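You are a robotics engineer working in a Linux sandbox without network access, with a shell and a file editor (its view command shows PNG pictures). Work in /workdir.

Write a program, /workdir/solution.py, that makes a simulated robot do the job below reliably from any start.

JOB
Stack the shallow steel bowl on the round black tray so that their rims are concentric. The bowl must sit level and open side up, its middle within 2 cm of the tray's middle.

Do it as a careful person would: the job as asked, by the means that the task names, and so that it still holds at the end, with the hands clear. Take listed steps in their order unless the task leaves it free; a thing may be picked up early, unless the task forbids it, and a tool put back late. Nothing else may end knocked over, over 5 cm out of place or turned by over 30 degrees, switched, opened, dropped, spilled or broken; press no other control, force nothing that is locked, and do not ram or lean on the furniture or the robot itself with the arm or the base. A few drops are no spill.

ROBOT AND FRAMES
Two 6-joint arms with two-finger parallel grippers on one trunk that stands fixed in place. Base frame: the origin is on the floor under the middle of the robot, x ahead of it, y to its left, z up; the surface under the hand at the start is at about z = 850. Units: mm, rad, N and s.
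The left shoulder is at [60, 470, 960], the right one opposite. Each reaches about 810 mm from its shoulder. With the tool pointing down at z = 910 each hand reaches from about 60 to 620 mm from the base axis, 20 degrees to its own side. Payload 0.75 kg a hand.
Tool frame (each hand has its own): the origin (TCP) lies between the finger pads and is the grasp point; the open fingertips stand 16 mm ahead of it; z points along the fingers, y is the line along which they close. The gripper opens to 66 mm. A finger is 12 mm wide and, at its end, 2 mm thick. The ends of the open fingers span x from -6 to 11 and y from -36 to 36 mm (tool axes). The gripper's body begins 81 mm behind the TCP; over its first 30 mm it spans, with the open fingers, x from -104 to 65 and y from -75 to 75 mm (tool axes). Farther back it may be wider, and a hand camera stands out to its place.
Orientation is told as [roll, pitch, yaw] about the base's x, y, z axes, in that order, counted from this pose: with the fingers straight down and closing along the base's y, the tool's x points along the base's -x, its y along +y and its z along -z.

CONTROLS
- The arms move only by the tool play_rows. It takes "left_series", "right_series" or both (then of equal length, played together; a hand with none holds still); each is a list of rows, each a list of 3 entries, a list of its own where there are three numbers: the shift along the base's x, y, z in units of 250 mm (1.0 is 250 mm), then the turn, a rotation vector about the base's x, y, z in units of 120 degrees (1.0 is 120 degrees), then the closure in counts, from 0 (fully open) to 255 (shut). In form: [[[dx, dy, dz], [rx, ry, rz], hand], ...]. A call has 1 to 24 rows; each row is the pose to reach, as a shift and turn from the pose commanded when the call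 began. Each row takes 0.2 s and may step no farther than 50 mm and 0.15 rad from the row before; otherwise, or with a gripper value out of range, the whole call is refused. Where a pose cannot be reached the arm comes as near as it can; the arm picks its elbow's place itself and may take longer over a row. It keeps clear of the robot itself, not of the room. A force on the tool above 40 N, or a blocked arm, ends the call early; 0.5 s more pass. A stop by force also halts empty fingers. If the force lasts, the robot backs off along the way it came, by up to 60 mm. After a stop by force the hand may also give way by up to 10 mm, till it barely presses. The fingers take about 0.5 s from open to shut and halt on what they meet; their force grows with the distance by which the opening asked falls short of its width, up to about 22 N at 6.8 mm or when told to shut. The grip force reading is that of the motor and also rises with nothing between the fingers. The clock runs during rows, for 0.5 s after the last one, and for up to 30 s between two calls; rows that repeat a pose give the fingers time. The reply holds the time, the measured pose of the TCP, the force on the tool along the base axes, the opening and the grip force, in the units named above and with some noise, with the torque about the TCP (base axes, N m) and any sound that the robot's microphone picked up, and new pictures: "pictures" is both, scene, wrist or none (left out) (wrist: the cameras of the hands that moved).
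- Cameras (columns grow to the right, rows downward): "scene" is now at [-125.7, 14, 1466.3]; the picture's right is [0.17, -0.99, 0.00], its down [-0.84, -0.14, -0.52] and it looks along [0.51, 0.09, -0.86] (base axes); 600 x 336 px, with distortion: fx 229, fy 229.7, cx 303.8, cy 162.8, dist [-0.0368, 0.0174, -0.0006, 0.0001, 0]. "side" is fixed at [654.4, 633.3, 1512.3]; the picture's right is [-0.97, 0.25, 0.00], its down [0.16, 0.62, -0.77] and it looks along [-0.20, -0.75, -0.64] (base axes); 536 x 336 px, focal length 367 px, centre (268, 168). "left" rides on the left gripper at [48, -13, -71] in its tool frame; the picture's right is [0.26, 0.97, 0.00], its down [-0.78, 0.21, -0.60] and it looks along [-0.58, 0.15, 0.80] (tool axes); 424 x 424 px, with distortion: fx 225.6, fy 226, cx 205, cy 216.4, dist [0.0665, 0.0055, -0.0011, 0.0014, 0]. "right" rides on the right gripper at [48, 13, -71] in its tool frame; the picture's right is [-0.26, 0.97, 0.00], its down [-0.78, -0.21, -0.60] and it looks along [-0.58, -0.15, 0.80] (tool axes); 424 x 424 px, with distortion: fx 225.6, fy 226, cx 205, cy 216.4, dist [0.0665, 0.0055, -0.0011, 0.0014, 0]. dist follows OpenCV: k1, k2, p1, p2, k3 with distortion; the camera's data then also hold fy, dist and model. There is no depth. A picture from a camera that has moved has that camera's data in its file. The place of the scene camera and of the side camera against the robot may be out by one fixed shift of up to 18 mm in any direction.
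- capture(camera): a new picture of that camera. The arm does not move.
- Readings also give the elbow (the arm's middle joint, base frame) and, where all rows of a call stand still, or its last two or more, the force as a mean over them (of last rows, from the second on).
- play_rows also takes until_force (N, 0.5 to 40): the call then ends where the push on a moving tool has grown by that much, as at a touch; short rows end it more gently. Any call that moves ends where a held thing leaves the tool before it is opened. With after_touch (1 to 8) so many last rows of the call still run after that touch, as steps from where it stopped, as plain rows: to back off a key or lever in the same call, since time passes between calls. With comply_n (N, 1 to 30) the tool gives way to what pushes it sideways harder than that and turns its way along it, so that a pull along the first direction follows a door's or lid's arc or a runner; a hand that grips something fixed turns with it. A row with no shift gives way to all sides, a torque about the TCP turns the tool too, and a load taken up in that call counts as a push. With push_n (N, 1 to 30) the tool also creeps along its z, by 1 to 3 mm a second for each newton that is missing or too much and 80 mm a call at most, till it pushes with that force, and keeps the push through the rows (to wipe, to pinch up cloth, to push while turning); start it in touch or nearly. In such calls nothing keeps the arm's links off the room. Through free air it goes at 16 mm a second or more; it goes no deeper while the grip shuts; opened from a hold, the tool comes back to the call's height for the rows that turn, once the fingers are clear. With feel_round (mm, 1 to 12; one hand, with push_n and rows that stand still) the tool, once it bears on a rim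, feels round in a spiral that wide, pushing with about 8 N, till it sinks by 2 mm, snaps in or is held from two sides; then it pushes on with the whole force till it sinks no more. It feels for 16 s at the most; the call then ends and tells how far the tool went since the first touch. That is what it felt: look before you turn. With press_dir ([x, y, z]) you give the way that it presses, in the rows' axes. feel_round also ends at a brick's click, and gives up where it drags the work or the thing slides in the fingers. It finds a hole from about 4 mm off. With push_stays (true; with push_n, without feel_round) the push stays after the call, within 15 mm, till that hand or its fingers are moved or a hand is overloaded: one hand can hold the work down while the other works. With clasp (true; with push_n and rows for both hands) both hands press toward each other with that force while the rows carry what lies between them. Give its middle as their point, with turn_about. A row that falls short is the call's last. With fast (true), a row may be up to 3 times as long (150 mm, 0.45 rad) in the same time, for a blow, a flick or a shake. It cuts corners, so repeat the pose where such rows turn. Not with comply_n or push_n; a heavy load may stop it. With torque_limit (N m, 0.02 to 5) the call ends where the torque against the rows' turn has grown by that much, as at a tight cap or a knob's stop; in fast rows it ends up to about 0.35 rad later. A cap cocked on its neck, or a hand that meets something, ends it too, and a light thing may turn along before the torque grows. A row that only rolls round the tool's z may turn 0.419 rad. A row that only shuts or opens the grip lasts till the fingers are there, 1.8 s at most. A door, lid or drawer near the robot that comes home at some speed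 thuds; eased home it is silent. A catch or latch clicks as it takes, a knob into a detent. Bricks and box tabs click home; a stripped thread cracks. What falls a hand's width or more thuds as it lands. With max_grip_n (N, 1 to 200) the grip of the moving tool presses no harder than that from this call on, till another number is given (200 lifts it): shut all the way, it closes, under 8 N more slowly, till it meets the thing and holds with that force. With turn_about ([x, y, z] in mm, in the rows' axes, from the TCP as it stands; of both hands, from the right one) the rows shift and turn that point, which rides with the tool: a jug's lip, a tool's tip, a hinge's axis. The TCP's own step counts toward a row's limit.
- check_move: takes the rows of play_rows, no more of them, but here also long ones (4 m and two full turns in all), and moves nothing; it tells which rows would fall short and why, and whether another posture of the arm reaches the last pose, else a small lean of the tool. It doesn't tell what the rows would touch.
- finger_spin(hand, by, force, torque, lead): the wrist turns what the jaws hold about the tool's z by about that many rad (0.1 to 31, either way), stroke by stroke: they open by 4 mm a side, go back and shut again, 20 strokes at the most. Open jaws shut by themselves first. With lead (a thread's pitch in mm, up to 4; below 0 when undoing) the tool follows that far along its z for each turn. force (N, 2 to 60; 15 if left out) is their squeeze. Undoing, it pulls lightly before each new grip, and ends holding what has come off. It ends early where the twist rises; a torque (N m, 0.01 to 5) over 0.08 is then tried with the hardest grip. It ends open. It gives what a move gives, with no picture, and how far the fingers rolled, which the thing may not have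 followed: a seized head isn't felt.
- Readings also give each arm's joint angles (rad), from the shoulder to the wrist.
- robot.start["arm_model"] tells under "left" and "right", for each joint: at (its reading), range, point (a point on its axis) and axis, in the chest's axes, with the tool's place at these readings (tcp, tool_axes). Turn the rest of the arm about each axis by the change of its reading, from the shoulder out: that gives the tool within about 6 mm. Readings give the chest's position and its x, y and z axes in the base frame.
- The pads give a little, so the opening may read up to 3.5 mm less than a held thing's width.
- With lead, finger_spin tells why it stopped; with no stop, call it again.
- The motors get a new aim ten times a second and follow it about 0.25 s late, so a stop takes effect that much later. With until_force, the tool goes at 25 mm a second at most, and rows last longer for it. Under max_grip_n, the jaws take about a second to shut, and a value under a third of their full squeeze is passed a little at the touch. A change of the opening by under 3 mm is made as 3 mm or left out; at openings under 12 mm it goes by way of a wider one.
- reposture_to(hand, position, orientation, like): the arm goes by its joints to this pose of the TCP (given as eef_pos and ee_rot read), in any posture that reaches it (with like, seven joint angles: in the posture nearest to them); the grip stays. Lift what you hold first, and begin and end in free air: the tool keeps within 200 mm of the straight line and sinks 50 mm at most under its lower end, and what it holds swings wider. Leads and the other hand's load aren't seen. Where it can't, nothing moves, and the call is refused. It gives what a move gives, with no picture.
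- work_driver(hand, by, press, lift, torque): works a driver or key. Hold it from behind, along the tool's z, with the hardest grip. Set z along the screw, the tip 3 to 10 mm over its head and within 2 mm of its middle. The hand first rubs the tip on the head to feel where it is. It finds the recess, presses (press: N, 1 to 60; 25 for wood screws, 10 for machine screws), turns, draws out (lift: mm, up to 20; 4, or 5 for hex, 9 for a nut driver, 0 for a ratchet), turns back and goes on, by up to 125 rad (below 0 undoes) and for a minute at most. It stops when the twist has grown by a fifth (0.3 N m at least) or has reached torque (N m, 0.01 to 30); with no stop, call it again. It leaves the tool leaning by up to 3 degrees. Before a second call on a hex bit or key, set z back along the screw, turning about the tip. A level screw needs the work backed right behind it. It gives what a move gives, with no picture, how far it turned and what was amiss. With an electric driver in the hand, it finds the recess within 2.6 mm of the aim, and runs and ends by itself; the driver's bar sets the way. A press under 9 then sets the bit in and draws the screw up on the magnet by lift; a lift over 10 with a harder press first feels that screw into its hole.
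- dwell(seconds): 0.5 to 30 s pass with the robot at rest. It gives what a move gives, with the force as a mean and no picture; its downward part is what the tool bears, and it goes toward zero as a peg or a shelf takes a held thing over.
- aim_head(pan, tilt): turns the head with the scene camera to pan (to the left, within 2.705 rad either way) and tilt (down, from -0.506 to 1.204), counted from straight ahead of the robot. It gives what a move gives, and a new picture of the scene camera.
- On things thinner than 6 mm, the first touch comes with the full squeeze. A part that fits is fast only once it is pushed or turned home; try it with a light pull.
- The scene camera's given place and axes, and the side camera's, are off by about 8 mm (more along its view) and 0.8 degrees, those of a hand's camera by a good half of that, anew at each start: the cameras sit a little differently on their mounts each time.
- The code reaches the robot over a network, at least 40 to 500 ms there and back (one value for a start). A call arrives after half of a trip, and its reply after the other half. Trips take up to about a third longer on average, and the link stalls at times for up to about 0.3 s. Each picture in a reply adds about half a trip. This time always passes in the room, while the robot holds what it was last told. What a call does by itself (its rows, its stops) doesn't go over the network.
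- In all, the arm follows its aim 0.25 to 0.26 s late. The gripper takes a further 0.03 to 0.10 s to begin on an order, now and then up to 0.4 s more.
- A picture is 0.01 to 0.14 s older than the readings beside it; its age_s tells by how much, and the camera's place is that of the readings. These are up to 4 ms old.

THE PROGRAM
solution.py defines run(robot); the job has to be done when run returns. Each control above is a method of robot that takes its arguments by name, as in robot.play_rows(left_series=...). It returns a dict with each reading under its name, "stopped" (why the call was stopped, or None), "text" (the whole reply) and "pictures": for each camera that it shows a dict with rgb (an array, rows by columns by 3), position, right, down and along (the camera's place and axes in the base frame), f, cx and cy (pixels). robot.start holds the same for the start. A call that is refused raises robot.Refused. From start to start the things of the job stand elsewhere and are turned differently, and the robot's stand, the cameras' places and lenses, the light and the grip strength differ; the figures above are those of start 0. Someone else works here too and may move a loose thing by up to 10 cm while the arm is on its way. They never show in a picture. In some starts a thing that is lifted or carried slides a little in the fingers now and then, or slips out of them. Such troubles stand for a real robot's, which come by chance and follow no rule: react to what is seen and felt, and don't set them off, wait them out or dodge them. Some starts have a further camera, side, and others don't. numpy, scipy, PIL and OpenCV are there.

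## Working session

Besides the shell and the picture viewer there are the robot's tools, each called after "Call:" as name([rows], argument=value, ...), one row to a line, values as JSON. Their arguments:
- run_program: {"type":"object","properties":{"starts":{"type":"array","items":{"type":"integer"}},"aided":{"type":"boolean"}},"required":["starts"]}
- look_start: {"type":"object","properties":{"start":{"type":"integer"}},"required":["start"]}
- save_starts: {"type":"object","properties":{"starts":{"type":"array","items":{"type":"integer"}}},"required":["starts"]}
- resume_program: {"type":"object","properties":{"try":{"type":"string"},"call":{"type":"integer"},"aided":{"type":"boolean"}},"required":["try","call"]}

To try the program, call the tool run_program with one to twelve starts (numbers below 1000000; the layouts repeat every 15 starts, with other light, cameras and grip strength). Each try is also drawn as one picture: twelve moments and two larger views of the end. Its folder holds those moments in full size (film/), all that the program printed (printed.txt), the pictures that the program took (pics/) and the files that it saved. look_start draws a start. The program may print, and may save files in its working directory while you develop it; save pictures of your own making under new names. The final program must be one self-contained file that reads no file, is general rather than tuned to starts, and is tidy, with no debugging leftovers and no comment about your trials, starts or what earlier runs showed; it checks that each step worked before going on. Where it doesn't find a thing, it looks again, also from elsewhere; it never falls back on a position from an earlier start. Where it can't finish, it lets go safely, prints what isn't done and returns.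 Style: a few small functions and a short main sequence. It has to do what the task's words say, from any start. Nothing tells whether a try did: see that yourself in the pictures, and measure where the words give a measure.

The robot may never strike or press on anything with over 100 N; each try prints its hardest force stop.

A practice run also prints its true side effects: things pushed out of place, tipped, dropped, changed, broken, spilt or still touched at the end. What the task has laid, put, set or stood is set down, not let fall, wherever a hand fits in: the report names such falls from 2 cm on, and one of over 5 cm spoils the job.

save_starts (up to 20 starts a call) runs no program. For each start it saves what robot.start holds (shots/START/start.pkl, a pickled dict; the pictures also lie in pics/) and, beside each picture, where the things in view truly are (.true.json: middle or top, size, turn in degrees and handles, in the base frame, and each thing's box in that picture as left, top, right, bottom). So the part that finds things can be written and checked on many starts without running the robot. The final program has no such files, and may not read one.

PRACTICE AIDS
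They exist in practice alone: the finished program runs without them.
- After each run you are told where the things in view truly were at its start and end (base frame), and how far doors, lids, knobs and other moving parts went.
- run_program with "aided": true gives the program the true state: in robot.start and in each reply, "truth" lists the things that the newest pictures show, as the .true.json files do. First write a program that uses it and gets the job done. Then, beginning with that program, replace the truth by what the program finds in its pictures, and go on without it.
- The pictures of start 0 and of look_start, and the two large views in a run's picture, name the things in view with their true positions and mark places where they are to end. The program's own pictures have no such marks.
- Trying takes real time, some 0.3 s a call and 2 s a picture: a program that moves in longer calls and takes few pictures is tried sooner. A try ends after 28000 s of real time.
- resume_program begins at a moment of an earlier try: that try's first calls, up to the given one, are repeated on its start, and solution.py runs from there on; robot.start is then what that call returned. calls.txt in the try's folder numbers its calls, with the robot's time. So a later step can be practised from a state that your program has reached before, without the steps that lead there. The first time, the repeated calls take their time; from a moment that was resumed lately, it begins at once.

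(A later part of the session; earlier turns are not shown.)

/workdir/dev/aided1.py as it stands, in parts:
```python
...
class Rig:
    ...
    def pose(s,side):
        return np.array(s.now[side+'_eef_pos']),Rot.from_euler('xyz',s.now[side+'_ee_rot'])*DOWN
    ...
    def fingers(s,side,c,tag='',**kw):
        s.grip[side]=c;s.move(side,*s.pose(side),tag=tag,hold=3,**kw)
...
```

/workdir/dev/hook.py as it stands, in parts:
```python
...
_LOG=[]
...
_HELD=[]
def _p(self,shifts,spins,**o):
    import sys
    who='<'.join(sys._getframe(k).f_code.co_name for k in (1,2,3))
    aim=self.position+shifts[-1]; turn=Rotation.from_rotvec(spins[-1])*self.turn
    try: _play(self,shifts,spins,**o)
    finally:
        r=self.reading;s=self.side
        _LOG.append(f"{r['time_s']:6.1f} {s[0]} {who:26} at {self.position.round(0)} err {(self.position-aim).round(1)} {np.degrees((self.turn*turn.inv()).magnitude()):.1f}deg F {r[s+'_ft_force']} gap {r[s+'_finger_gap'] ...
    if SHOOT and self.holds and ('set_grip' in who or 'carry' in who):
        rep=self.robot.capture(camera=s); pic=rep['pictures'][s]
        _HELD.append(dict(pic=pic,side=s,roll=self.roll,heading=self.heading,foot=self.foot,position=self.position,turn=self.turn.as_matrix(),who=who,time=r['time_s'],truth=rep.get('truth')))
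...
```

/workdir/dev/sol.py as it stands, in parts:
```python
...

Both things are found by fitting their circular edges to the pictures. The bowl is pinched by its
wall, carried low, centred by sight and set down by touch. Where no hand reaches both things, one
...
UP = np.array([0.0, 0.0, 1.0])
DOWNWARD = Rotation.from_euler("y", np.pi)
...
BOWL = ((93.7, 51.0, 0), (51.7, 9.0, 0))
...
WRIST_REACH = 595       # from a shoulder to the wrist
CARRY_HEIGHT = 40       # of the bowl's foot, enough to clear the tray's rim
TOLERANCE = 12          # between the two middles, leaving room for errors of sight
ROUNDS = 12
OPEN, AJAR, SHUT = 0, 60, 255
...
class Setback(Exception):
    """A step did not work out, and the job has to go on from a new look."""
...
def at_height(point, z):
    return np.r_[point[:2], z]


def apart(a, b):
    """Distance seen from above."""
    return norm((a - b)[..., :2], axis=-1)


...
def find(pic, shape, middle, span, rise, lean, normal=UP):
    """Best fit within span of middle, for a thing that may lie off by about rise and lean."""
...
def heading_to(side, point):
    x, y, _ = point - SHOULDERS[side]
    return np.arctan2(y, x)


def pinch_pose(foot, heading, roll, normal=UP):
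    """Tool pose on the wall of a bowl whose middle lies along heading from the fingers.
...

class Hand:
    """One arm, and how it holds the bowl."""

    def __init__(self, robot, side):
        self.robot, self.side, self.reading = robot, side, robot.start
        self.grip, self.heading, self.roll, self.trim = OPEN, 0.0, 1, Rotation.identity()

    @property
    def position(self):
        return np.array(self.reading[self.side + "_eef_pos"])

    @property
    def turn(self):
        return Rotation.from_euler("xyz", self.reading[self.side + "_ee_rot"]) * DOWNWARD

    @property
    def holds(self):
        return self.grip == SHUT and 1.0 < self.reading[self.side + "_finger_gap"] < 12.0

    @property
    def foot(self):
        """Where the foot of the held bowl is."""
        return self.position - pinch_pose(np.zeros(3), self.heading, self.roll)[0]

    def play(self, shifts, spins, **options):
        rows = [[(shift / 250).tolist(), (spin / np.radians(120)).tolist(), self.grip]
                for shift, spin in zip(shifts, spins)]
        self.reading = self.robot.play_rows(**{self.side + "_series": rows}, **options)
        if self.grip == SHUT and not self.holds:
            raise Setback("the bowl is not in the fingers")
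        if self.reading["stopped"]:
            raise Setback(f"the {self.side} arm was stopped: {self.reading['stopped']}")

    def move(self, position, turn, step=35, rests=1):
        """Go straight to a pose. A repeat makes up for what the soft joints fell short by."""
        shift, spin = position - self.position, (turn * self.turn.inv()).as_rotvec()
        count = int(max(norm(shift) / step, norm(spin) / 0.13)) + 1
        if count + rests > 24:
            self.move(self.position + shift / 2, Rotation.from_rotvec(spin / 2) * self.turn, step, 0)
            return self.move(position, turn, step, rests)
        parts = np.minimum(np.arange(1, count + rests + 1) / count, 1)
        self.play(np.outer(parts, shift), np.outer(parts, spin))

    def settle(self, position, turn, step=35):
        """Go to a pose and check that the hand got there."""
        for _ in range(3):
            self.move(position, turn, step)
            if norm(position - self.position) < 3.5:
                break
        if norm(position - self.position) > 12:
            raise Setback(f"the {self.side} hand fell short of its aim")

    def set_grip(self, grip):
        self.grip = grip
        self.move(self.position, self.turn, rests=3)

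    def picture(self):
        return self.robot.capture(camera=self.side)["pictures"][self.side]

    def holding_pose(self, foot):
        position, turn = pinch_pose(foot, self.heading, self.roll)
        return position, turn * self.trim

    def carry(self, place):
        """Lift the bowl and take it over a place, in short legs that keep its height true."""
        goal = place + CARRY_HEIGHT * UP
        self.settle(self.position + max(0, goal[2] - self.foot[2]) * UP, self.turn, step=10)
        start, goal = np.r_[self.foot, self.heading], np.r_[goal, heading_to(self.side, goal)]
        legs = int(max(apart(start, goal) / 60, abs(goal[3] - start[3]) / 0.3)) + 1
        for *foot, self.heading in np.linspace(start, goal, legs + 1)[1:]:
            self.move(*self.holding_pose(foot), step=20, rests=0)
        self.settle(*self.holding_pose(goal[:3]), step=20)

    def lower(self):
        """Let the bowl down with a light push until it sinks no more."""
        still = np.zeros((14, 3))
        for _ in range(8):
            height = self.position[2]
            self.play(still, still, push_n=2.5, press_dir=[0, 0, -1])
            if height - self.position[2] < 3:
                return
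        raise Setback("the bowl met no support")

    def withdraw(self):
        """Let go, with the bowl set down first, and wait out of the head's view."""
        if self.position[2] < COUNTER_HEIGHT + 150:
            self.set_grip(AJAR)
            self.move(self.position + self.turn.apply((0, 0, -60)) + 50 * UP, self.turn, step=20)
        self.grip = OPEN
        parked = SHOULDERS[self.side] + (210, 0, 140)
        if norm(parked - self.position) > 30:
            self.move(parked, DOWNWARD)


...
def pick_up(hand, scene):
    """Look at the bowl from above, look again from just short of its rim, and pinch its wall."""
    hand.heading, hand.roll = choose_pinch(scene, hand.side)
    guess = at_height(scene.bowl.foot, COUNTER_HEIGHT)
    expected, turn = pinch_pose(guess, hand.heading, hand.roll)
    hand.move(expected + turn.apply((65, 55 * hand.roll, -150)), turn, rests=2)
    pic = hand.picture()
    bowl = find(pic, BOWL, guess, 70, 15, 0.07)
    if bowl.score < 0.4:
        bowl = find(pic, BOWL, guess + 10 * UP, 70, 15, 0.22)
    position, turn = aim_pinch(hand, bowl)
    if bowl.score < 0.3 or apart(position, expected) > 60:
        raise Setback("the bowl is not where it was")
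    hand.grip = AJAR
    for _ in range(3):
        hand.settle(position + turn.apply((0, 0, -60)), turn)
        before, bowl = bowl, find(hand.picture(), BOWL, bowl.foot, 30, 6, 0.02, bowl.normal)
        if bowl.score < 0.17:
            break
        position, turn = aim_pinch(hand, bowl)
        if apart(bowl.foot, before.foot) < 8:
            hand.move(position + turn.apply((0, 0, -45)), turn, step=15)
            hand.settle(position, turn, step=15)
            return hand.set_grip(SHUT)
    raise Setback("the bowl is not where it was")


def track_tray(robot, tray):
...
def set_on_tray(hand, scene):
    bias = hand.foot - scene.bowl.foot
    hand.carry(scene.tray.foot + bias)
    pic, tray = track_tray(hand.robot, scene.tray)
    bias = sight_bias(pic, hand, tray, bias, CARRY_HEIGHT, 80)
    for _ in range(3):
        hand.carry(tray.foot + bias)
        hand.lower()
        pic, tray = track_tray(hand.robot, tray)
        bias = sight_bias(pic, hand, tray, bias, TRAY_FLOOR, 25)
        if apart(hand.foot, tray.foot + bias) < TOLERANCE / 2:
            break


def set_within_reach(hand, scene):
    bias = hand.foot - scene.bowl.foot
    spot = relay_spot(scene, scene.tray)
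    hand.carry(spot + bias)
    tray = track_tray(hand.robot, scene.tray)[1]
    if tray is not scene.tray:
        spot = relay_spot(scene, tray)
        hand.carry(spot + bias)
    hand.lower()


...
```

View /workdir/dev/s.png

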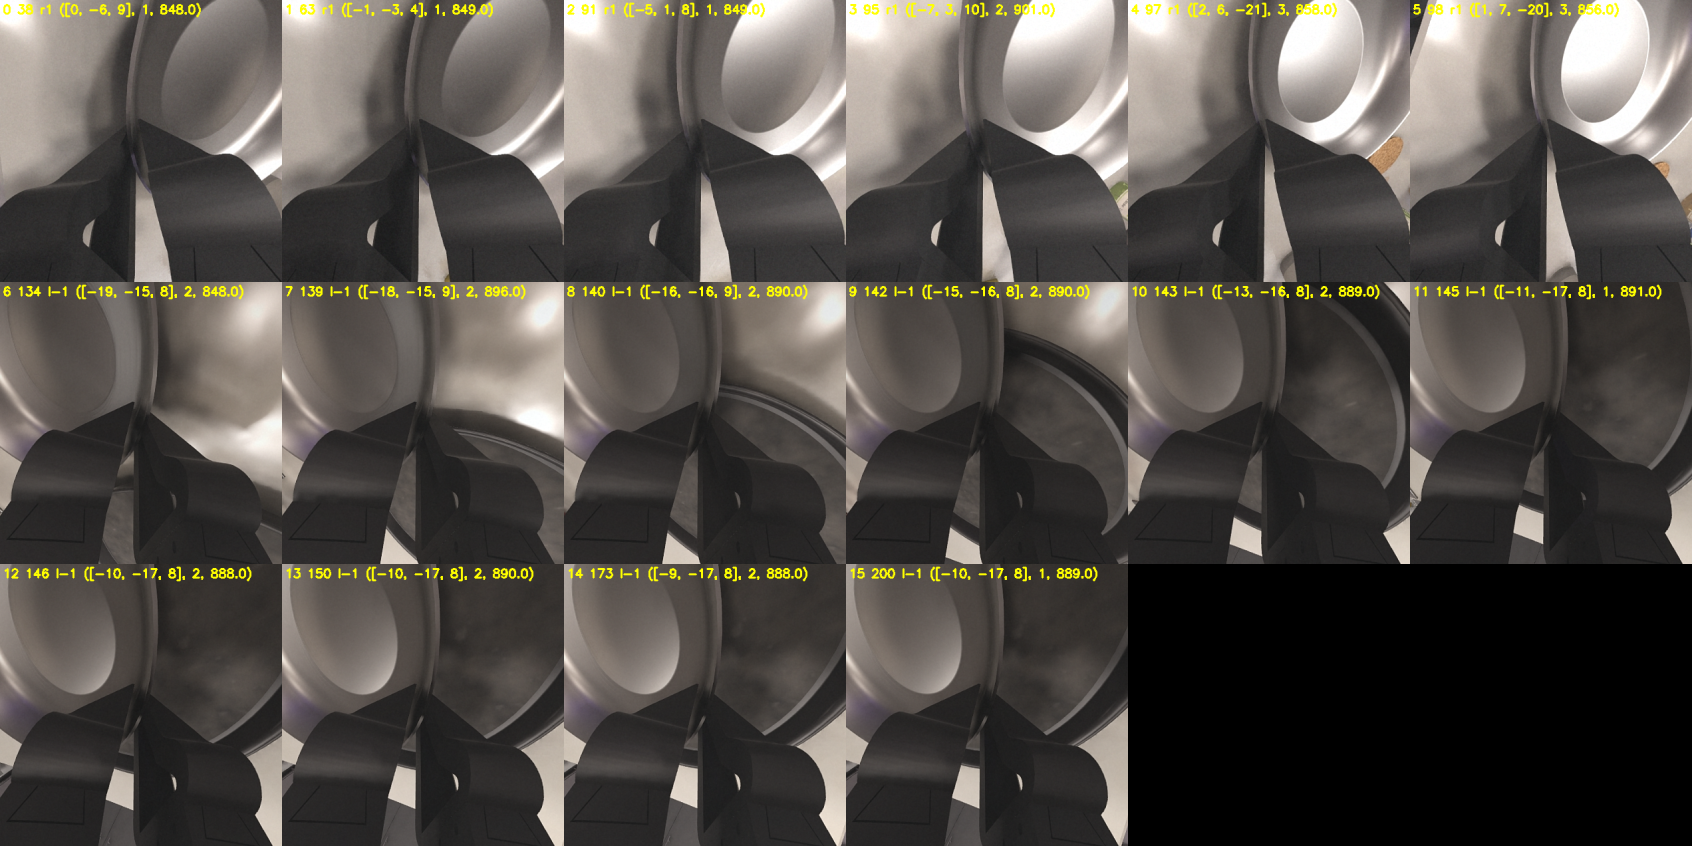

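```bash
cd /workdir; cat > dev/t_slide2.py <<'EOF'
import sys, pickle, glob, numpy as np, cv2
sys.path.insert(0,'dev')
from sol import *
from multiprocessing import Pool
def one(h):
    pic=h['pic']
    t=[x for x in (h['truth'] or []) if 'bowl' in str(x.get('name',''))]
    rel=(np.array(t[0]['centre'])-26*UP-h['foot']).round(0).astype(int) if t else None
    out=f"{h['run']} {h['time']:6.1f} {h['side'][0]}{h['roll']:2d} {h['who'][8:]:9} true {str(rel):14}"
    for shape in (BOWL,BOWL[1:]):
        f=find(pic,shape,h['foot']-15*UP,20,15,0.03)
        out+=f" | {str((f.foot-h['foot']).round(0).astype(int)):14} {str(np.degrees(f.normal[:2]).round(0).astype(int)):8} {f.score:.2f}"
    return out
H=[]
for d in sorted(glob.glob(sys.argv[1]+'/held.pkl')):
    for h in pickle.load(open(d,'rb')):
        h['run']=d.split('/')[1][4:]; H.append(h)
cv2.setNumThreads(1)
with Pool(4) as p:
    for o in p.map(one,H): print(o)
EOF
nproc; OMP_NUM_THREADS=1 python dev/t_slide2.py 'runs/007_*'
```

```text
2
start100   34.7 r 1 set_grip  true [-4 13  0]     | [-2  9  1]     [-2  0]  0.16 | [-1  9  1]     [-2  0]  0.40
start100   38.9 r 1 carry     true [ 0 14 -3]     | [-1 11 -6]     [0 1]    0.17 | [-1 11 -7]     [0 0]    0.49
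start100   40.3 r 1 carry     true [ -4  13 -12]  | [-2 11 -9]     [0 1]    0.19 | [ -1  11 -10]  [0 0]    0.55
start100   41.7 r 1 carry     true [ -4  12 -11]  | [-3 10 -9]     [0 0]    0.18 | [-2 10 -9]     [0 0]    0.54
start100   43.0 r 1 carry     true [ -6  12 -12]  | [-4 10 -8]     [0 1]    0.17 | [-4 10 -9]     [0 0]    0.53
start100   44.4 r 1 carry     true [ -6  12 -14]  | [ -4  10 -13]  [-1  0]  0.18 | [ -4  10 -12]  [0 0]    0.52
start100   45.9 r 1 carry     true [ -8  11 -15]  | [ -6   9 -12]  [0 1]    0.16 | [ -5  10 -13]  [0 0]    0.52
start100   84.2 l-1 set_grip  true [  0  -8 -13]  | [ 3 -8 -6]     [-2  0]  0.16 | [ 2 -8 -5]     [-1  0]  0.54
start100   88.6 l-1 carry     true [  0  -9 -10]  | [ 2 -9 -1]     [-1  0]  0.16 | [ 2 -9 -2]     [-1  0]  0.50
start100   90.0 l-1 carry     true [  0  -7 -14]  | [ 2 -7 -5]     [ 1 -1]  0.15 | [ 3 -7 -6]     [ 0 -1]  0.49
start100   91.4 l-1 carry     true [  2  -8 -18]  | [  4  -7 -10]  [-1 -2]  0.17 | [  4  -7 -10]  [-1 -2]  0.36
start100   92.8 l-1 carry     true [  2  -8 -18]  | [  6  -8 -13]  [-2 -2]  0.18 | [  6  -8 -12]  [-1 -2]  0.38
start100   94.2 l-1 carry     true [  3  -8 -17]  | [  7  -8 -11]  [-2 -1]  0.19 | [  6  -8 -10]  [ 0 -1]  0.51
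start100   95.5 l-1 carry     true [  4  -7 -17]  | [  7  -7 -11]  [-2 -2]  0.18 | [  6  -7 -10]  [ 0 -1]  0.51
start100   99.7 l-1 carry     true [  3  -7 -18]  | [  7  -6 -12]  [-1 -2]  0.18 | [  6  -6 -11]  [ 0 -2]  0.53
start100  119.7 l-1 carry     true [  4  -8 -16]  | [  7  -7 -10]  [-2 -1]  0.18 | [ 6 -8 -9]     [-1 -1]  0.52
start102   21.0 r 1 set_grip  true [-1 -3  0]     | [1 9 7]        [-2  0]  0.14 | [-1  9  8]     [-1  0]  0.26
start102   25.1 r 1 carry     true [ 0 -3  0]     | [ 3 14  4]     [-3  0]  0.12 | [-2  8 10]     [0 0]    0.28
start102   26.4 r 1 carry     true [ 0 -4 -2]     | [-3 10  4]     [-1  1]  0.17 | [-2 10  4]     [-1  0]  0.35
start102   27.8 r 1 carry     true [ 0 -4 -2]     | [-4  9  4]     [0 1]    0.18 | [-3 10  3]     [-1  0]  0.38
start102   29.1 r 1 carry     true [-1 -5 -3]     | [-5  8  3]     [0 0]    0.18 | [-5  9  3]     [-1  0]  0.40
start102   69.0 l-1 set_grip  true [1 8 3]        | [ 3 -3  3]     [-2  2]  0.15 | [ 2 -2  4]     [-1  2]  0.30
start102   73.1 l-1 carry     true [1 7 0]        | [ 3 -2  2]     [1 1]    0.19 | [ 3 -2  1]     [0 1]    0.30
start102   74.4 l-1 carry     true [ 1  6 -1]     | [ 2 -2  0]     [2 0]    0.18 | [ 4 -3 -2]     [0 0]    0.32
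start102   75.7 l-1 carry     true [ 1  7 -1]     | [2 1 0]        [2 0]    0.19 | [ 4 -1 -2]     [0 0]    0.35
start102   77.0 l-1 carry     true [-1  5 -1]     | [3 0 1]        [1 1]    0.20 | [ 4 -1 -1]     [0 1]    0.37
start102   78.6 l-1 carry     true [-1  3  0]     | [ 2 -1  3]     [1 1]    0.19 | [ 4 -2  0]     [0 1]    0.43
start102   83.5 l-1 carry     true [-1  2 -1]     | [ 3 -1  1]     [1 1]    0.20 | [ 4 -1  0]     [0 0]    0.42
start102  106.5 l-1 carry     true [0 4 0]        | [3 0 3]        [0 1]    0.19 | [ 5 -1  0]     [-1  1]  0.40
start112   33.5 r 1 set_grip  true [-1  0  4]     | [-3 -2 -1]     [-1  1]  0.18 | [-3 -1 -1]     [-1  0]  0.46
start112   37.9 r 1 carry     true [-2  2  2]     | [-4  0 -4]     [0 0]    0.18 | [-3  0 -4]     [0 0]    0.51
start112   39.3 r 1 carry     true [-1  1  1]     | [-4 -1 -5]     [0 1]    0.18 | [-3 -1 -5]     [0 1]    0.55
start112   40.8 r 1 carry     true [-2  1  1]     | [-4 -1 -5]     [1 2]    0.19 | [-4 -1 -5]     [1 1]    0.53
start112   42.1 r 1 carry     true [-2  1  0]     | [-4 -2 -6]     [0 1]    0.19 | [-3 -2 -7]     [0 2]    0.52
start112   43.8 r 1 carry     true [-1  0  0]     | [-4 -3 -5]     [0 1]    0.21 | [-3 -2 -7]     [0 2]    0.55
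start112   83.8 l-1 set_grip  true [-6  2 16]     | [ 1 11 -6]     [ 0 -1]  0.19 | [ 2  9 -8]     [ 0 -1]  0.32
start112   89.3 l-1 carry     true [1 4 8]        | [  8  13 -14]  [ 2 -3]  0.21 | [ 11  11 -17]  [ 1 -1]  0.37
start112   90.8 l-1 carry     true [1 5 6]        | [  7  15 -15]  [ 3 -3]  0.20 | [ 15   8 -27]  [0 1]    0.33
start112   92.4 l-1 carry     true [1 5 7]        | [  8  14 -17]  [ 1 -2]  0.18 | [ 15   9 -26]  [-1  1]  0.32
start112   93.8 l-1 carry     true [0 6 7]        | [  4  16 -14]  [ 3 -2]  0.20 | [ 12  12 -23]  [-1  0]  0.32
start112   95.2 l-1 carry     true [0 6 7]        | [  3  17 -14]  [ 2 -2]  0.18 | [ 12  12 -25]  [-1  0]  0.34
start112   96.6 l-1 carry     true [0 8 6]        | [  1  17 -14]  [ 4 -2]  0.22 | [ 11  13 -26]  [-1  0]  0.37
start112  101.1 l-1 carry     true [0 8 8]        | [  2  17 -12]  [ 3 -1]  0.23 | [ 12  13 -24]  [-1  0]  0.39
start112  124.2 l-1 carry     true [-1  7 10]     | [  2  16 -12]  [ 2 -1]  0.22 | [ 10  13 -21]  [-1 -1]  0.39
start113   20.4 r 1 set_grip  true [  3 -10   8]  | [  7 -12   4]  [-2  1]  0.17 | [  7 -11   4]  [-2  0]  0.38
start113   25.1 r 1 carry     true [  5 -11   4]  | [  9 -12   1]  [0 2]    0.20 | [ 10 -11  -1]  [-1  1]  0.50
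start113   26.7 r 1 carry     true [  5 -10   2]  | [ 9 -9 -4]     [0 1]    0.20 | [ 9 -9 -4]     [0 1]    0.53
start113   28.4 r 1 carry     true [  7 -11   2]  | [  9 -11  -2]  [0 2]    0.20 | [10 -9 -4]     [0 2]    0.57
start113   72.5 l-1 set_grip  true [ -8  -7 -13]  | [-10 -11   2]  [1 2]    0.15 | [ -9 -11   1]  [0 2]    0.43
start113   77.4 l-1 carry     true [ -6  -8 -14]  | [ -8 -12  -1]  [0 1]    0.16 | [ -8 -12  -1]  [0 1]    0.45
start113   79.0 l-1 carry     true [ -6  -8 -14]  | [ -7 -12  -1]  [1 1]    0.16 | [ -7 -13  -2]  [0 1]    0.42
start113   80.7 l-1 carry     true [ -4  -9 -13]  | [ -5 -13  -3]  [0 1]    0.15 | [ -5 -13  -3]  [0 1]    0.40
start113   82.3 l-1 carry     true [ -4 -10 -12]  | [ -5 -12  -1]  [1 0]    0.14 | [ -4 -12  -2]  [0 0]    0.30
start113   84.0 l-1 carry     true [ -4 -11 -12]  | [ -3 -14  -2]  [0 2]    0.16 | [ -3 -14  -2]  [0 1]    0.45
start113   88.8 l-1 carry     true [ -3 -10 -12]  | [ -3 -14  -2]  [0 2]    0.16 | [ -2 -14  -2]  [0 1]    0.48
start113  113.3 l-1 carry     true [ -3 -11 -11]  | [ -3 -14  -1]  [1 2]    0.16 | [ -3 -14  -1]  [0 2]    0.45
start114   20.4 r 1 set_grip  true [-3  4 -1]     | [-11  10   2]  [-1  1]  0.14 | [-10  11   1]  [-2  1]  0.35
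start114   25.3 r 1 carry     true [-4  5 -2]     | [-12  11   1]  [-1  1]  0.15 | [-12  11   1]  [-1  1]  0.39
start114   27.0 r 1 carry     true [-5  4 -4]     | [-13  10  -3]  [0 2]    0.16 | [-13   9  -3]  [-1  1]  0.39
start114   28.7 r 1 carry     true [-5  4 -4]     | [-15   9  -1]  [-1  1]  0.15 | [-15   9  -1]  [-1  1]  0.41
start114   30.4 r 1 carry     true [-5  4 -3]     | [-15   8  -1]  [0 1]    0.14 | [-14   9  -2]  [-1  1]  0.38
start114   72.1 l-1 set_grip  true [-13  -7   3]  | [-8 -7 -3]     [-1 -1]  0.17 | [-8 -7 -3]     [-1 -1]  0.48
start114   77.1 l-1 carry     true [-13  -7   4]  | [-8 -8 -3]     [-1 -1]  0.16 | [-8 -8 -3]     [-1 -1]  0.47
start114   78.9 l-1 carry     true [-12  -9   3]  | [-7 -8 -3]     [-1 -1]  0.16 | [-7 -8 -3]     [-1 -1]  0.44
start114   80.7 l-1 carry     true [-10  -9   3]  | [-6 -8 -3]     [ 0 -2]  0.17 | [-5 -8 -3]     [ 0 -1]  0.40
start114   82.4 l-1 carry     true [-9 -9  3]     | [-5 -9 -4]     [ 0 -1]  0.15 | [-3 -9 -5]     [-1 -1]  0.41
start114   84.2 l-1 carry     true [-8 -9  2]     | [-4 -9 -4]     [ 0 -1]  0.18 | [-4 -9 -4]     [ 0 -1]  0.51
start114   85.9 l-1 carry     true [ -8 -11   4]  | [ -4 -11  -3]  [ 0 -1]  0.19 | [ -4 -11  -4]  [ 0 -1]  0.50
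start114   90.8 l-1 carry     true [ -7 -10   4]  | [ -3 -10  -3]  [ 0 -1]  0.18 | [ -3 -10  -3]  [-1 -1]  0.53
start6   38.0 r 1 set_grip  true [ 0 -6  9]     | [ 3 -4  6]     [-1  0]  0.18 | [ 2 -4  6]     [-1  0]  0.36
start6   63.3 r 1 set_grip  true [-1 -3  4]     | [ 2 -3  1]     [-1  0]  0.17 | [ 2 -3  1]     [-1  0]  0.44
start6   91.2 r 1 set_grip  true [-5  1  8]     | [-2  2  3]     [-3  0]  0.16 | [-3  2  4]     [-2  1]  0.49
start6   95.4 r 1 carry     true [-7  3 10]     | [-5  3  8]     [-2  1]  0.16 | [-4  3  7]     [-3  1]  0.48
start6   96.7 r 1 carry     true [  2   6 -21]  | [  5   5 -27]  [-2  4]  0.20 | [  5   5 -28]  [-1  4]  0.56
start6   97.9 r 1 carry     true [  1   7 -20]  | [  5   6 -25]  [-2  4]  0.22 | [  4   6 -25]  [-1  3]  0.57
start6  134.4 l-1 set_grip  true [-19 -15   8]  | [-5 -1 -3]     [ 0 -1]  0.16 | [-4 -2 -4]     [0 0]    0.39
start6  139.0 l-1 carry     true [-18 -15   9]  | [-6 -4 -2]     [ 0 -1]  0.16 | [-5 -4 -3]     [ 0 -1]  0.36
start6  140.5 l-1 carry     true [-16 -16   9]  | [-2 -4 -5]     [0 0]    0.16 | [-2 -3 -5]     [0 0]    0.43
start6  141.9 l-1 carry     true [-15 -16   8]  | [-6 -4 -3]     [ 0 -2]  0.16 | [-3 -3 -5]     [ 1 -1]  0.47
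start6  143.3 l-1 carry     true [-13 -16   8]  | [-4 -3 -4]     [ 1 -2]  0.17 | [-2 -3 -5]     [ 1 -1]  0.51
start6  144.7 l-1 carry     true [-11 -17   8]  | [-5 -5 -3]     [ 1 -1]  0.20 | [-2 -5 -5]     [1 0]    0.52
start6  146.1 l-1 carry     true [-10 -17   8]  | [-2 -4 -4]     [1 0]    0.18 | [-1 -4 -4]     [1 0]    0.55
start6  150.4 l-1 carry     true [-10 -17   8]  | [-3 -5 -4]     [ 1 -1]  0.17 | [-2 -5 -5]     [1 0]    0.54
start6  173.4 l-1 carry     true [ -9 -17   8]  | [-4 -6 -2]     [ 1 -1]  0.18 | [-1 -5 -4]     [1 0]    0.54
start6  200.2 l-1 carry     true [-10 -17   8]  | [-4 -6 -3]     [ 1 -1]  0.19 | [-2 -5 -5]     [1 0]    0.54
```

```bash
cd /workdir; python - <<'EOF'
import pickle,glob,numpy as np
for d in sorted(glob.glob('runs/007*/held.pkl')):
    line=''
    for h in pickle.load(open(d,'rb')):
        t=[x for x in h['truth'] if 'bowl' in x['name']][0]
        if 'set_grip' in h['who']:
            print(line); line=f"{d[9:17]} {h['side'][0]} "; z0=h['position'][2]
        line+=f"({h['position'][2]-z0:.0f} c{t['centre'][2]-876:.0f} f{t['foot_top_z'][0]-850:.0f} t{t['tilt']}) "
    print(line)
EOF
grep -n 'set_grip\|carry' runs/007_start100/log.txt | head -12 | cut -c1-150;  grep -n 'set_grip\|carry\|wrist' runs/007_start112/log.txt | tail -15 | cut -c1-150
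```

```text
start100 r (0 c2 f-3 t2) (46 c45 f37 t5) (40 c30 f27 t2) (40 c31 f28 t2) (38 c29 f26 t2) (37 c25 f21 t2) (38 c25 f22 t2) 
start100 l (0 c0 f-1 t1) (56 c58 f55 t2) (43 c42 f40 t1) (38 c32 f28 t2) (38 c33 f28 t2) (38 c33 f30 t2) (38 c34 f30 t2) (33 c28 f23 t2) (44 c41 f39 t1) 

start102 r (0 c1 f-2 t2) (47 c49 f46 t2) (39 c39 f36 t1) (39 c38 f35 t2) (37 c36 f32 t2) 
start102 l (0 c0 f0 t0) (48 c45 f41 t2) (41 c37 f30 t3) (40 c35 f28 t3) (41 c37 f32 t3) (48 c45 f40 t2) (41 c37 f31 t3) (45 c42 f39 t1) 

start112 r (0 c1 f-2 t1) (42 c40 f39 t1) (37 c35 f33 t1) (39 c36 f34 t1) (36 c33 f30 t2) (37 c33 f30 t2) 
start112 l (0 c0 f0 t0) (46 c37 f34 t2) (43 c33 f28 t2) (43 c34 f29 t2) (42 c33 f29 t2) (40 c31 f26 t2) (38 c28 f24 t2) (42 c34 f31 t1) (45 c38 f37 t0) 

start113 r (0 c1 f-2 t1) (47 c44 f42 t1) (39 c34 f29 t2) (37 c32 f27 t3) 
start113 l (0 c2 f-4 t3) (45 c46 f40 t3) (40 c41 f37 t2) (39 c41 f37 t2) (39 c41 f37 t2) (38 c41 f37 t2) (39 c42 f38 t2) (38 c42 f39 t2) 

start114 r (0 c1 f-2 t1) (43 c43 f40 t1) (36 c33 f30 t2) (39 c37 f35 t1) (39 c38 f35 t1) 
start114 l (0 c1 f-1 t1) (49 c51 f48 t1) (43 c45 f43 t1) (43 c44 f42 t1) (42 c43 f41 t1) (41 c42 f41 t1) (39 c41 f39 t1) (41 c43 f41 t1) 

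start6/h r (0 c1 f-2 t1) 
start6/h r (0 c0 f-1 t1) 
start6/h r (0 c1 f-1 t1) (52 c56 f51 t2) (40 c12 f8 t3) (38 c11 f6 t3) 
start6/h l (0 c1 f-2 t2) (48 c50 f46 t2) (42 c44 f40 t2) (42 c43 f40 t2) (41 c42 f39 t2) (42 c43 f41 t1) (40 c41 f38 t2) (41 c42 f40 t2) (40 c41 f38 t2) (40 c41 f39 t1) 
9:  16.3 r _p<move<set_grip           at [ 328. -343.  950.] err [-0.7 -0.1 -0.6] 0.2deg F [-0.6, 1.3, 7.2] gap 50.0 0.0
20:  34.7 r _p<move<set_grip           at [ 361. -404.  893.] err [ 1.4  0.5 -0.2] 0.5deg F [2.6, -0.2, 8.6] gap 2.4 32.5
23:  38.9 r _p<move<carry              at [ 356. -357.  939.] err [-0.4 -2.   7.6] 1.3deg F [-8.6, -5.1, -3.3] gap 11.6 0.4
24:  40.3 r _p<move<carry              at [ 353. -306.  933.] err [ 0.4 -1.5  1.5] 0.3deg F [-11.6, -7.5, -2.2] gap 2.4 33.4
25:  41.7 r _p<move<carry              at [ 352. -253.  933.] err [2.5 0.8 1.1] 0.4deg F [-11.8, -8.7, -5.6] gap 2.4 32.7
26:  43.0 r _p<move<carry              at [ 348. -203.  932.] err [ 1.  -0.6 -0.1] 0.3deg F [-11.1, -10.5, -4.0] gap 2.4 32.9
27:  44.4 r _p<move<carry              at [ 346. -151.  930.] err [ 0.5 -1.1 -2.1] 0.2deg F [-9.7, -11.7, -3.8] gap 2.4 33.1
28:  45.9 r _p<move<carry              at [346. -98. 931.] err [ 1.3 -0.3 -1.4] 0.4deg F [-9.7, -12.5, -3.9] gap 2.4 33.1
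35:  63.0 r _p<move<set_grip           at [346. -93. 901.] err [-0.5 -0.2 -1.4] 0.3deg F [-2.2, -4.2, 3.3] gap 50.0 0.0
48:  84.2 l _p<move<set_grip           at [347.  56. 904.] err [ 1.1 -0.6  0.4] 0.3deg F [-2.9, 4.2, 2.9] gap 2.4 33.3
51:  88.6 l _p<move<carry              at [386.  72. 960.] err [-2.6 -2.9 16.9] 2.2deg F [-10.5, 11.3, -5.9] gap 2.4 33.1
52:  90.0 l _p<move<carry              at [431.  92. 947.] err [ 0.1 -0.2  4.2] 0.3deg F [-12.6, 11.0, -5.2] gap 2.4 33.2
26:  42.1 r _p<move<carry              at [ 289. -129.  924.] err [-0.6  0.2 -0.8] 0.3deg F [-6.4, -11.0, -3.0] gap 2.5 27.2
27:  43.8 r _p<move<carry              at [295. -78. 924.] err [-0.3 -0.9 -0.7] 0.2deg F [-5.6, -10.4, -0.5] gap 2.5 26.6
34:  61.8 r _p<move<set_grip           at [298. -74. 888.] err [ 0.3 -0.1  0. ] 0.3deg F [2.5, 1.2, 2.1] gap 50.7 0.0
40:   find bowl wrist span 70 foot [352.6  18.6 831.9] d [  6.3  17.8 -18.1] lean [ 1.2 -2.3] score 0.56
43:   find bowl wrist span 30 foot [347.1  14.2 827.7] d [-5.4 -4.4 -4.2] lean [ 0.6 -1.9] score 0.26
47:  83.8 l _p<move<set_grip           at [304.  79. 875.] err [ 2.  -6.2  1.7] 1.4deg F [-3.4, 2.4, 6.7] gap 9.0 27.7
51:  89.3 l _p<move<carry              at [310. 118. 920.] err [-1.4 -4.3  3.3] 0.8deg F [9.8, -13.3, -5.4] gap 2.7 27.2
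52:  90.8 l _p<move<carry              at [316. 169. 918.] err [-0.4  2.2  1.8] 0.4deg F [10.4, -13.2, -3.3] gap 2.7 27.0
53:  92.4 l _p<move<carry              at [323. 211. 918.] err [ 0.1 -0.1  2.4] 0.3deg F [10.2, -11.9, -3.5] gap 2.7 27.3
54:  93.8 l _p<move<carry              at [330. 256. 917.] err [0.7 0.4 2.4] 0.4deg F [10.7, -9.5, -5.9] gap 2.7 26.9
55:  95.2 l _p<move<carry              at [334. 298. 915.] err [-2.2 -0.2  1.3] 0.1deg F [11.8, -7.9, -2.4] gap 2.7 27.1
56:  96.6 l _p<move<carry              at [346. 342. 913.] err [ 0.7  0.4 -0. ] 0.1deg F [12.3, -7.4, -2.2] gap 2.7 26.6
61: 101.1 l _p<move<carry              at [350. 339. 917.] err [-2.3  1.2  4. ] 0.8deg F [-10.4, 6.6, -5.1] gap 2.7 26.5
72: 124.2 l _p<move<carry              at [346. 333. 920.] err [ 6.3 -2.1  6.9] 1.4deg F [13.9, -6.1, -5.4] gap 2.7 26.7
81: 146.2 l _p<move<set_grip           at [340. 334. 885.] err [ 0.1  0.  -0.1] 0.0deg F [0.7, 0.8, 1.6] gap 50.8 0.1
```

```bash
cd /workdir; python - <<'EOF'
s = open('dev/sol.py').read()
old = s[s.index('class Hand:'):s.index('    def withdraw(self):')]
new = '''class Hand:
    """One arm, and how it holds the bowl."""

    def __init__(self, robot, side):
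        self.robot, self.side, self.reading = robot, side, robot.start
        self.grip, self.heading, self.roll, self.trim = OPEN, 0.0, 1, Rotation.identity()
        self.first_hang = self.slide = 0.0

    @property
    def position(self):
        return np.array(self.reading[self.side + "_eef_pos"])

    @property
    def turn(self):
        return Rotation.from_euler("xyz", self.reading[self.side + "_ee_rot"]) * DOWNWARD

    @property
    def gap(self):
        return self.reading[self.side + "_finger_gap"]

    @property
    def holds(self):
        return self.grip == SHUT and 1.0 < self.gap < 12.0

    @property
    def foot(self):
        """Where the foot of the held bowl is."""
        return self.position - self.holding_pose(np.zeros(3))[0]

    def holding_pose(self, foot):
        position, turn = pinch_pose(foot, self.heading, self.roll)
        return position + self.slide * UP, turn * self.trim

    def picture(self):
        return self.robot.capture(camera=self.side)["pictures"][self.side]

    def play(self, position, turn, count, rests, **options):
        """One call: count rows straight to a pose, then rows of rest. Checks the arm and the grip."""
        shift = (position - self.position) / 250
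        spin = (turn * self.turn.inv()).as_rotvec() / np.radians(120)
        parts = np.minimum(np.arange(1, count + rests + 1) / count, 1)
        rows = [[(part * shift).tolist(), (part * spin).tolist(), self.grip] for part in parts]
        self.reading = self.robot.play_rows(**{self.side + "_series": rows}, **options)
        stopped = self.reading["stopped"]
        if self.grip == SHUT and self.gap > 5:  # the fingers have yet to come to rest
            self.reading = self.robot.dwell(seconds=1)
        if self.grip == SHUT and not self.holds:
            raise Setback("the bowl is not in the fingers")
        if stopped:
            raise Setback(f"the {self.side} arm was stopped: {stopped}")

    def move(self, position, turn, step=35, rests=1):
        """Go straight to a pose. A repeat makes up for what the soft joints fell short by."""
        shift, spin = position - self.position, (turn * self.turn.inv()).as_rotvec()
        count = int(max(norm(shift) / step, norm(spin) / 0.13)) + 1
        if count + rests <= 24:
            return self.play(position, turn, count, rests)
        self.move(self.position + shift / 2, Rotation.from_rotvec(spin / 2) * self.turn, step, 0)
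        self.move(position, turn, step, rests)

    def settle(self, position, turn, step=35):
        """Go to a pose and check that the hand got there."""
        for _ in range(3):
            self.move(position, turn, step)
            if norm(position - self.position) < 3.5:
                break
        if norm(position - self.position) > 12:
            raise Setback(f"the {self.side} hand fell short of its aim")

    def set_grip(self, grip):
        self.grip, self.slide = grip, 0.0
        self.move(self.position, self.turn, rests=3)

    def hang(self):
        """How far below the fingers the held bowl is, by the hand's view of the bowl's floor."""
        floor = find(self.picture(), BOWL[1:], self.foot - 12 * UP, 20, 15, 0.03)
        return (self.position - (floor.foot if floor.score > 0.2 else self.foot))[2]

    def lift(self, height):
        """Raise the bowl's foot to a height, making up for any slide in the fingers."""
        self.slide = np.clip(self.hang() - self.first_hang, 0, 35)
        if self.foot[2] < height - 8:
            self.settle(self.position + (height - self.foot[2]) * UP, self.turn, step=10)

    def carry(self, place):
        """Take the bowl over a place, in short legs that keep its height true."""
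        goal = place + CARRY_HEIGHT * UP
        start = np.r_[at_height(self.foot, goal[2]), self.heading]
        end = np.r_[goal, heading_to(self.side, goal)]
        legs = int(max(apart(start, end) / 45, abs(end[3] - start[3]) / 0.3)) + 1
        for *foot, heading in np.linspace(start, end, legs + 1)[1:]:
            self.lift(goal[2])
            self.heading = heading
            self.move(*self.holding_pose(foot), step=20, rests=0)
        self.lift(goal[2])
        self.settle(*self.holding_pose(goal), step=20)

    def lower(self, place):
        """Let the bowl down onto a place with a light push, until it sinks no more."""
        position, turn = self.holding_pose(place)
        for _ in range(8):
            height = self.position[2]
            self.play(at_height(position, height), turn, 8, 16, push_n=2.5, press_dir=[0, 0, -1])
            if height - self.position[2] < 4:
                return
        raise Setback("the bowl met no support")

'''
s = s.replace(old, new)
s = s.replace('''            return hand.set_grip(SHUT)
''', '''            hand.set_grip(SHUT)
            hand.first_hang = hand.hang()
            return
''')
s = s.replace('''        hand.carry(tray.foot + bias)
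        hand.lower()''', '''        hand.carry(tray.foot + bias)
        hand.lower(tray.foot + bias)''')
s = s.replace('''        hand.carry(spot + bias)
    hand.lower()''', '''        hand.carry(spot + bias)
    hand.lower(spot + bias)''')
s = s.replace("            hand.lower()\n", "            hand.lower(hand.foot)\n")
s = s.replace("CARRY_HEIGHT = 40 ", "CARRY_HEIGHT = 45 ").replace("ROUNDS = 12", "ROUNDS = 16")
s = s.replace("< TOLERANCE / 2:", "< 0.7 * TOLERANCE:")
open('dev/sol.py','w').write(s)

h=open('dev/hook.py').read()
h=h.replace("def _p(self,shifts,spins,**o):","def _p(self,aim,turn,count,rests,**o):").replace("    aim=self.position+shifts[-1]; turn=Rotation.from_rotvec(spins[-1])*self.turn\n","").replace("_play(self,shifts,spins,**o)","_play(self,aim,turn,count,rests,**o)")
h=h.replace("for k in (1,2,3))","for k in (1,2,3)).replace('move<','')")
h=h.replace("""gap {r[s+'_finger_gap']} {r[s+'_gripper_force']}\"""","""gap {r[s+'_finger_gap']} slide {self.slide:.0f} {_tr(r)}\"""")
h=h.replace("_play=Hand.play","""def _tr(r):
    t=[x for x in r.get('truth') or [] if 'bowl' in x['name']]
    return f"TRUE {t[0]['centre']} low {t[0]['foot_top_z'][0]-850} tilt {t[0]['tilt']}" if t else ''
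_pic=Hand.picture
def _pc(self):
    r=self.robot.capture(camera=self.side)
    if _tr(r): _LOG.append('   '+_tr(r))
    return r['pictures'][self.side]
Hand.picture=_pc
_play=Hand.play""")
open('dev/hook.py','w').write(h)
EOF
cat dev/sol.py dev/hook.py > solution.py; python -c "import solution"
```

```text
(no output)
```

Call:
run_program(starts=[6,100,112,115], aided=true)

```text
start 6: the program ran to its end; ended at 121 s after 74 calls; force stops 0; side effects: none; picture: runs/008_start6/film.png
truly, at the start (base frame, mm): garnish bowl middle [389.0, -159.0, 876.0], turned -174.0 degrees; round tray middle [453.0, 280.0, 862.0], turned 12.0 degrees; coaster middle [679.0, -100.0, 853.0], turned -90.0 degrees
truly, at the end (base frame, mm): garnish bowl middle [453.0, 278.0, 880.0], turned -140.0 degrees; round tray middle [453.0, 280.0, 862.0], turned 12.0 degrees; shaker lid middle [630.0, -400.0, 1004.0], turned -90.0 degrees; shaker tin middle [630.0, -400.0, 920.0], turned -90.0 degrees; sponge middle [590.0, -570.0, 866.0]
truly, parts that move: bar power switch turns from 0 (shut) to 90 (open) degrees: 90 at the start, 90 to 90 on the way, 90 at the end
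The bowl is 441 mm from the tray's middle.
The bowl is 327 mm from the tray's middle.
The bowl is 2 mm from the tray's middle.
Done: the bowl stands level in the middle of the tray.

start 100: the program ran to its end; ended at 239 s after 151 calls; force stops 0; side effects: none; picture: runs/008_start100/film.png
truly, at the start (base frame, mm): garnish bowl middle [424.0, -279.0, 876.0], turned -103.0 degrees; round tray middle [669.0, 118.0, 862.0], turned 165.0 degrees; shaker lid middle [630.0, -400.0, 1004.0], turned -90.0 degrees; shaker tin middle [630.0, -400.0, 920.0], turned -90.0 degrees; bar power switch middle [203.0, -280.0, 673.0], turned to 90.0 degrees (shut 0.0, open 90.0)
truly, at the end (base frame, mm): garnish bowl middle [677.0, 119.0, 880.0], turned -42.0 degrees; round tray middle [669.0, 118.0, 862.0], turned 165.0 degrees; shaker lid middle [630.0, -400.0, 1004.0], turned -90.0 degrees; shaker tin middle [630.0, -400.0, 920.0], turned -90.0 degrees; sponge middle [590.0, -570.0, 866.0]
truly, parts that move: bar power switch turns from 0 (shut) to 90 (open) degrees: 90 at the start, 90 to 90 on the way, 90 at the end; gantry curacao push bar slides from 0 (shut) to 12 (open) mm: -0 at the start, -0 to -0 on the way, -0 at the end; gantry whisky push bar slides from 0 (shut) to 12 (open) mm: -0 at the start, -0 to -0 on the way, -0 at the end
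The bowl is 468 mm from the tray's middle.
Looking again: the bowl is not where it was.
The bowl is 515 mm from the tray's middle.
The bowl is 320 mm from the tray's middle.
The bowl is 15 mm from the tray's middle.
Looking again: the bowl is not in the fingers.
The bowl is 18 mm from the tray's middle.
The bowl is 9 mm from the tray's middle.
Done: the bowl stands level in the middle of the tray.

start 112: the program ran to its end; ended at 161 s after 91 calls; force stops 0; side effects: none; picture: runs/008_start112/film.png
truly, at the start (base frame, mm): garnish bowl middle [348.0, -199.0, 876.0], turned 63.0 degrees; round tray middle [421.0, 305.0, 862.0], turned -155.0 degrees; coaster middle [549.0, -100.0, 853.0], turned -90.0 degrees
truly, at the end (base frame, mm): garnish bowl middle [419.0, 303.0, 880.0], turned 119.0 degrees; round tray middle [421.0, 305.0, 862.0], turned -155.0 degrees; shaker lid middle [580.0, -400.0, 1004.0], turned -90.0 degrees; shaker tin middle [580.0, -400.0, 920.0], turned -90.0 degrees; sponge middle [540.0, -570.0, 866.0]; jigger middle [540.0, -730.0, 894.0], turned -90.0 degrees
The bowl is 511 mm from the tray's middle.
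The bowl is 319 mm from the tray's middle.
The bowl is 1 mm from the tray's middle.
Done: the bowl stands level in the middle of the tray.

start 115: the program ran to its end; ended at 133 s after 81 calls; force stops 0; side effects: none; picture: runs/008_start115/film.png
truly, at the start (base frame, mm): garnish bowl middle [424.0, -279.0, 876.0], turned -103.0 degrees; round tray middle [669.0, 118.0, 862.0], turned 165.0 degrees; shaker lid middle [630.0, -400.0, 1004.0], turned -90.0 degrees; shaker tin middle [630.0, -400.0, 920.0], turned -90.0 degrees; coaster middle [710.0, -224.0, 853.0], turned -90.0 degrees
truly, at the end (base frame, mm): garnish bowl middle [673.0, 116.0, 880.0], turned -65.0 degrees; round tray middle [669.0, 118.0, 862.0], turned 165.0 degrees; shaker lid middle [630.0, -400.0, 1004.0], turned -90.0 degrees; shaker tin middle [630.0, -400.0, 920.0], turned -90.0 degrees; sponge middle [590.0, -570.0, 866.0]
truly, parts that move: bar power switch turns from 0 (shut) to 90 (open) degrees: 90 at the start, 90 to 90 on the way, 90 at the end; gantry curacao push bar slides from 0 (shut) to 12 (open) mm: -0 at the start, -0 to -0 on the way, -0 at the end; gantry whisky push bar slides from 0 (shut) to 12 (open) mm: -0 at the start, -0 to -0 on the way, -0 at the end
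The bowl is 469 mm from the tray's middle.
The bowl is 298 mm from the tray's middle.
The bowl is 5 mm from the tray's middle.
Done: the bowl stands level in the middle of the tray.
```

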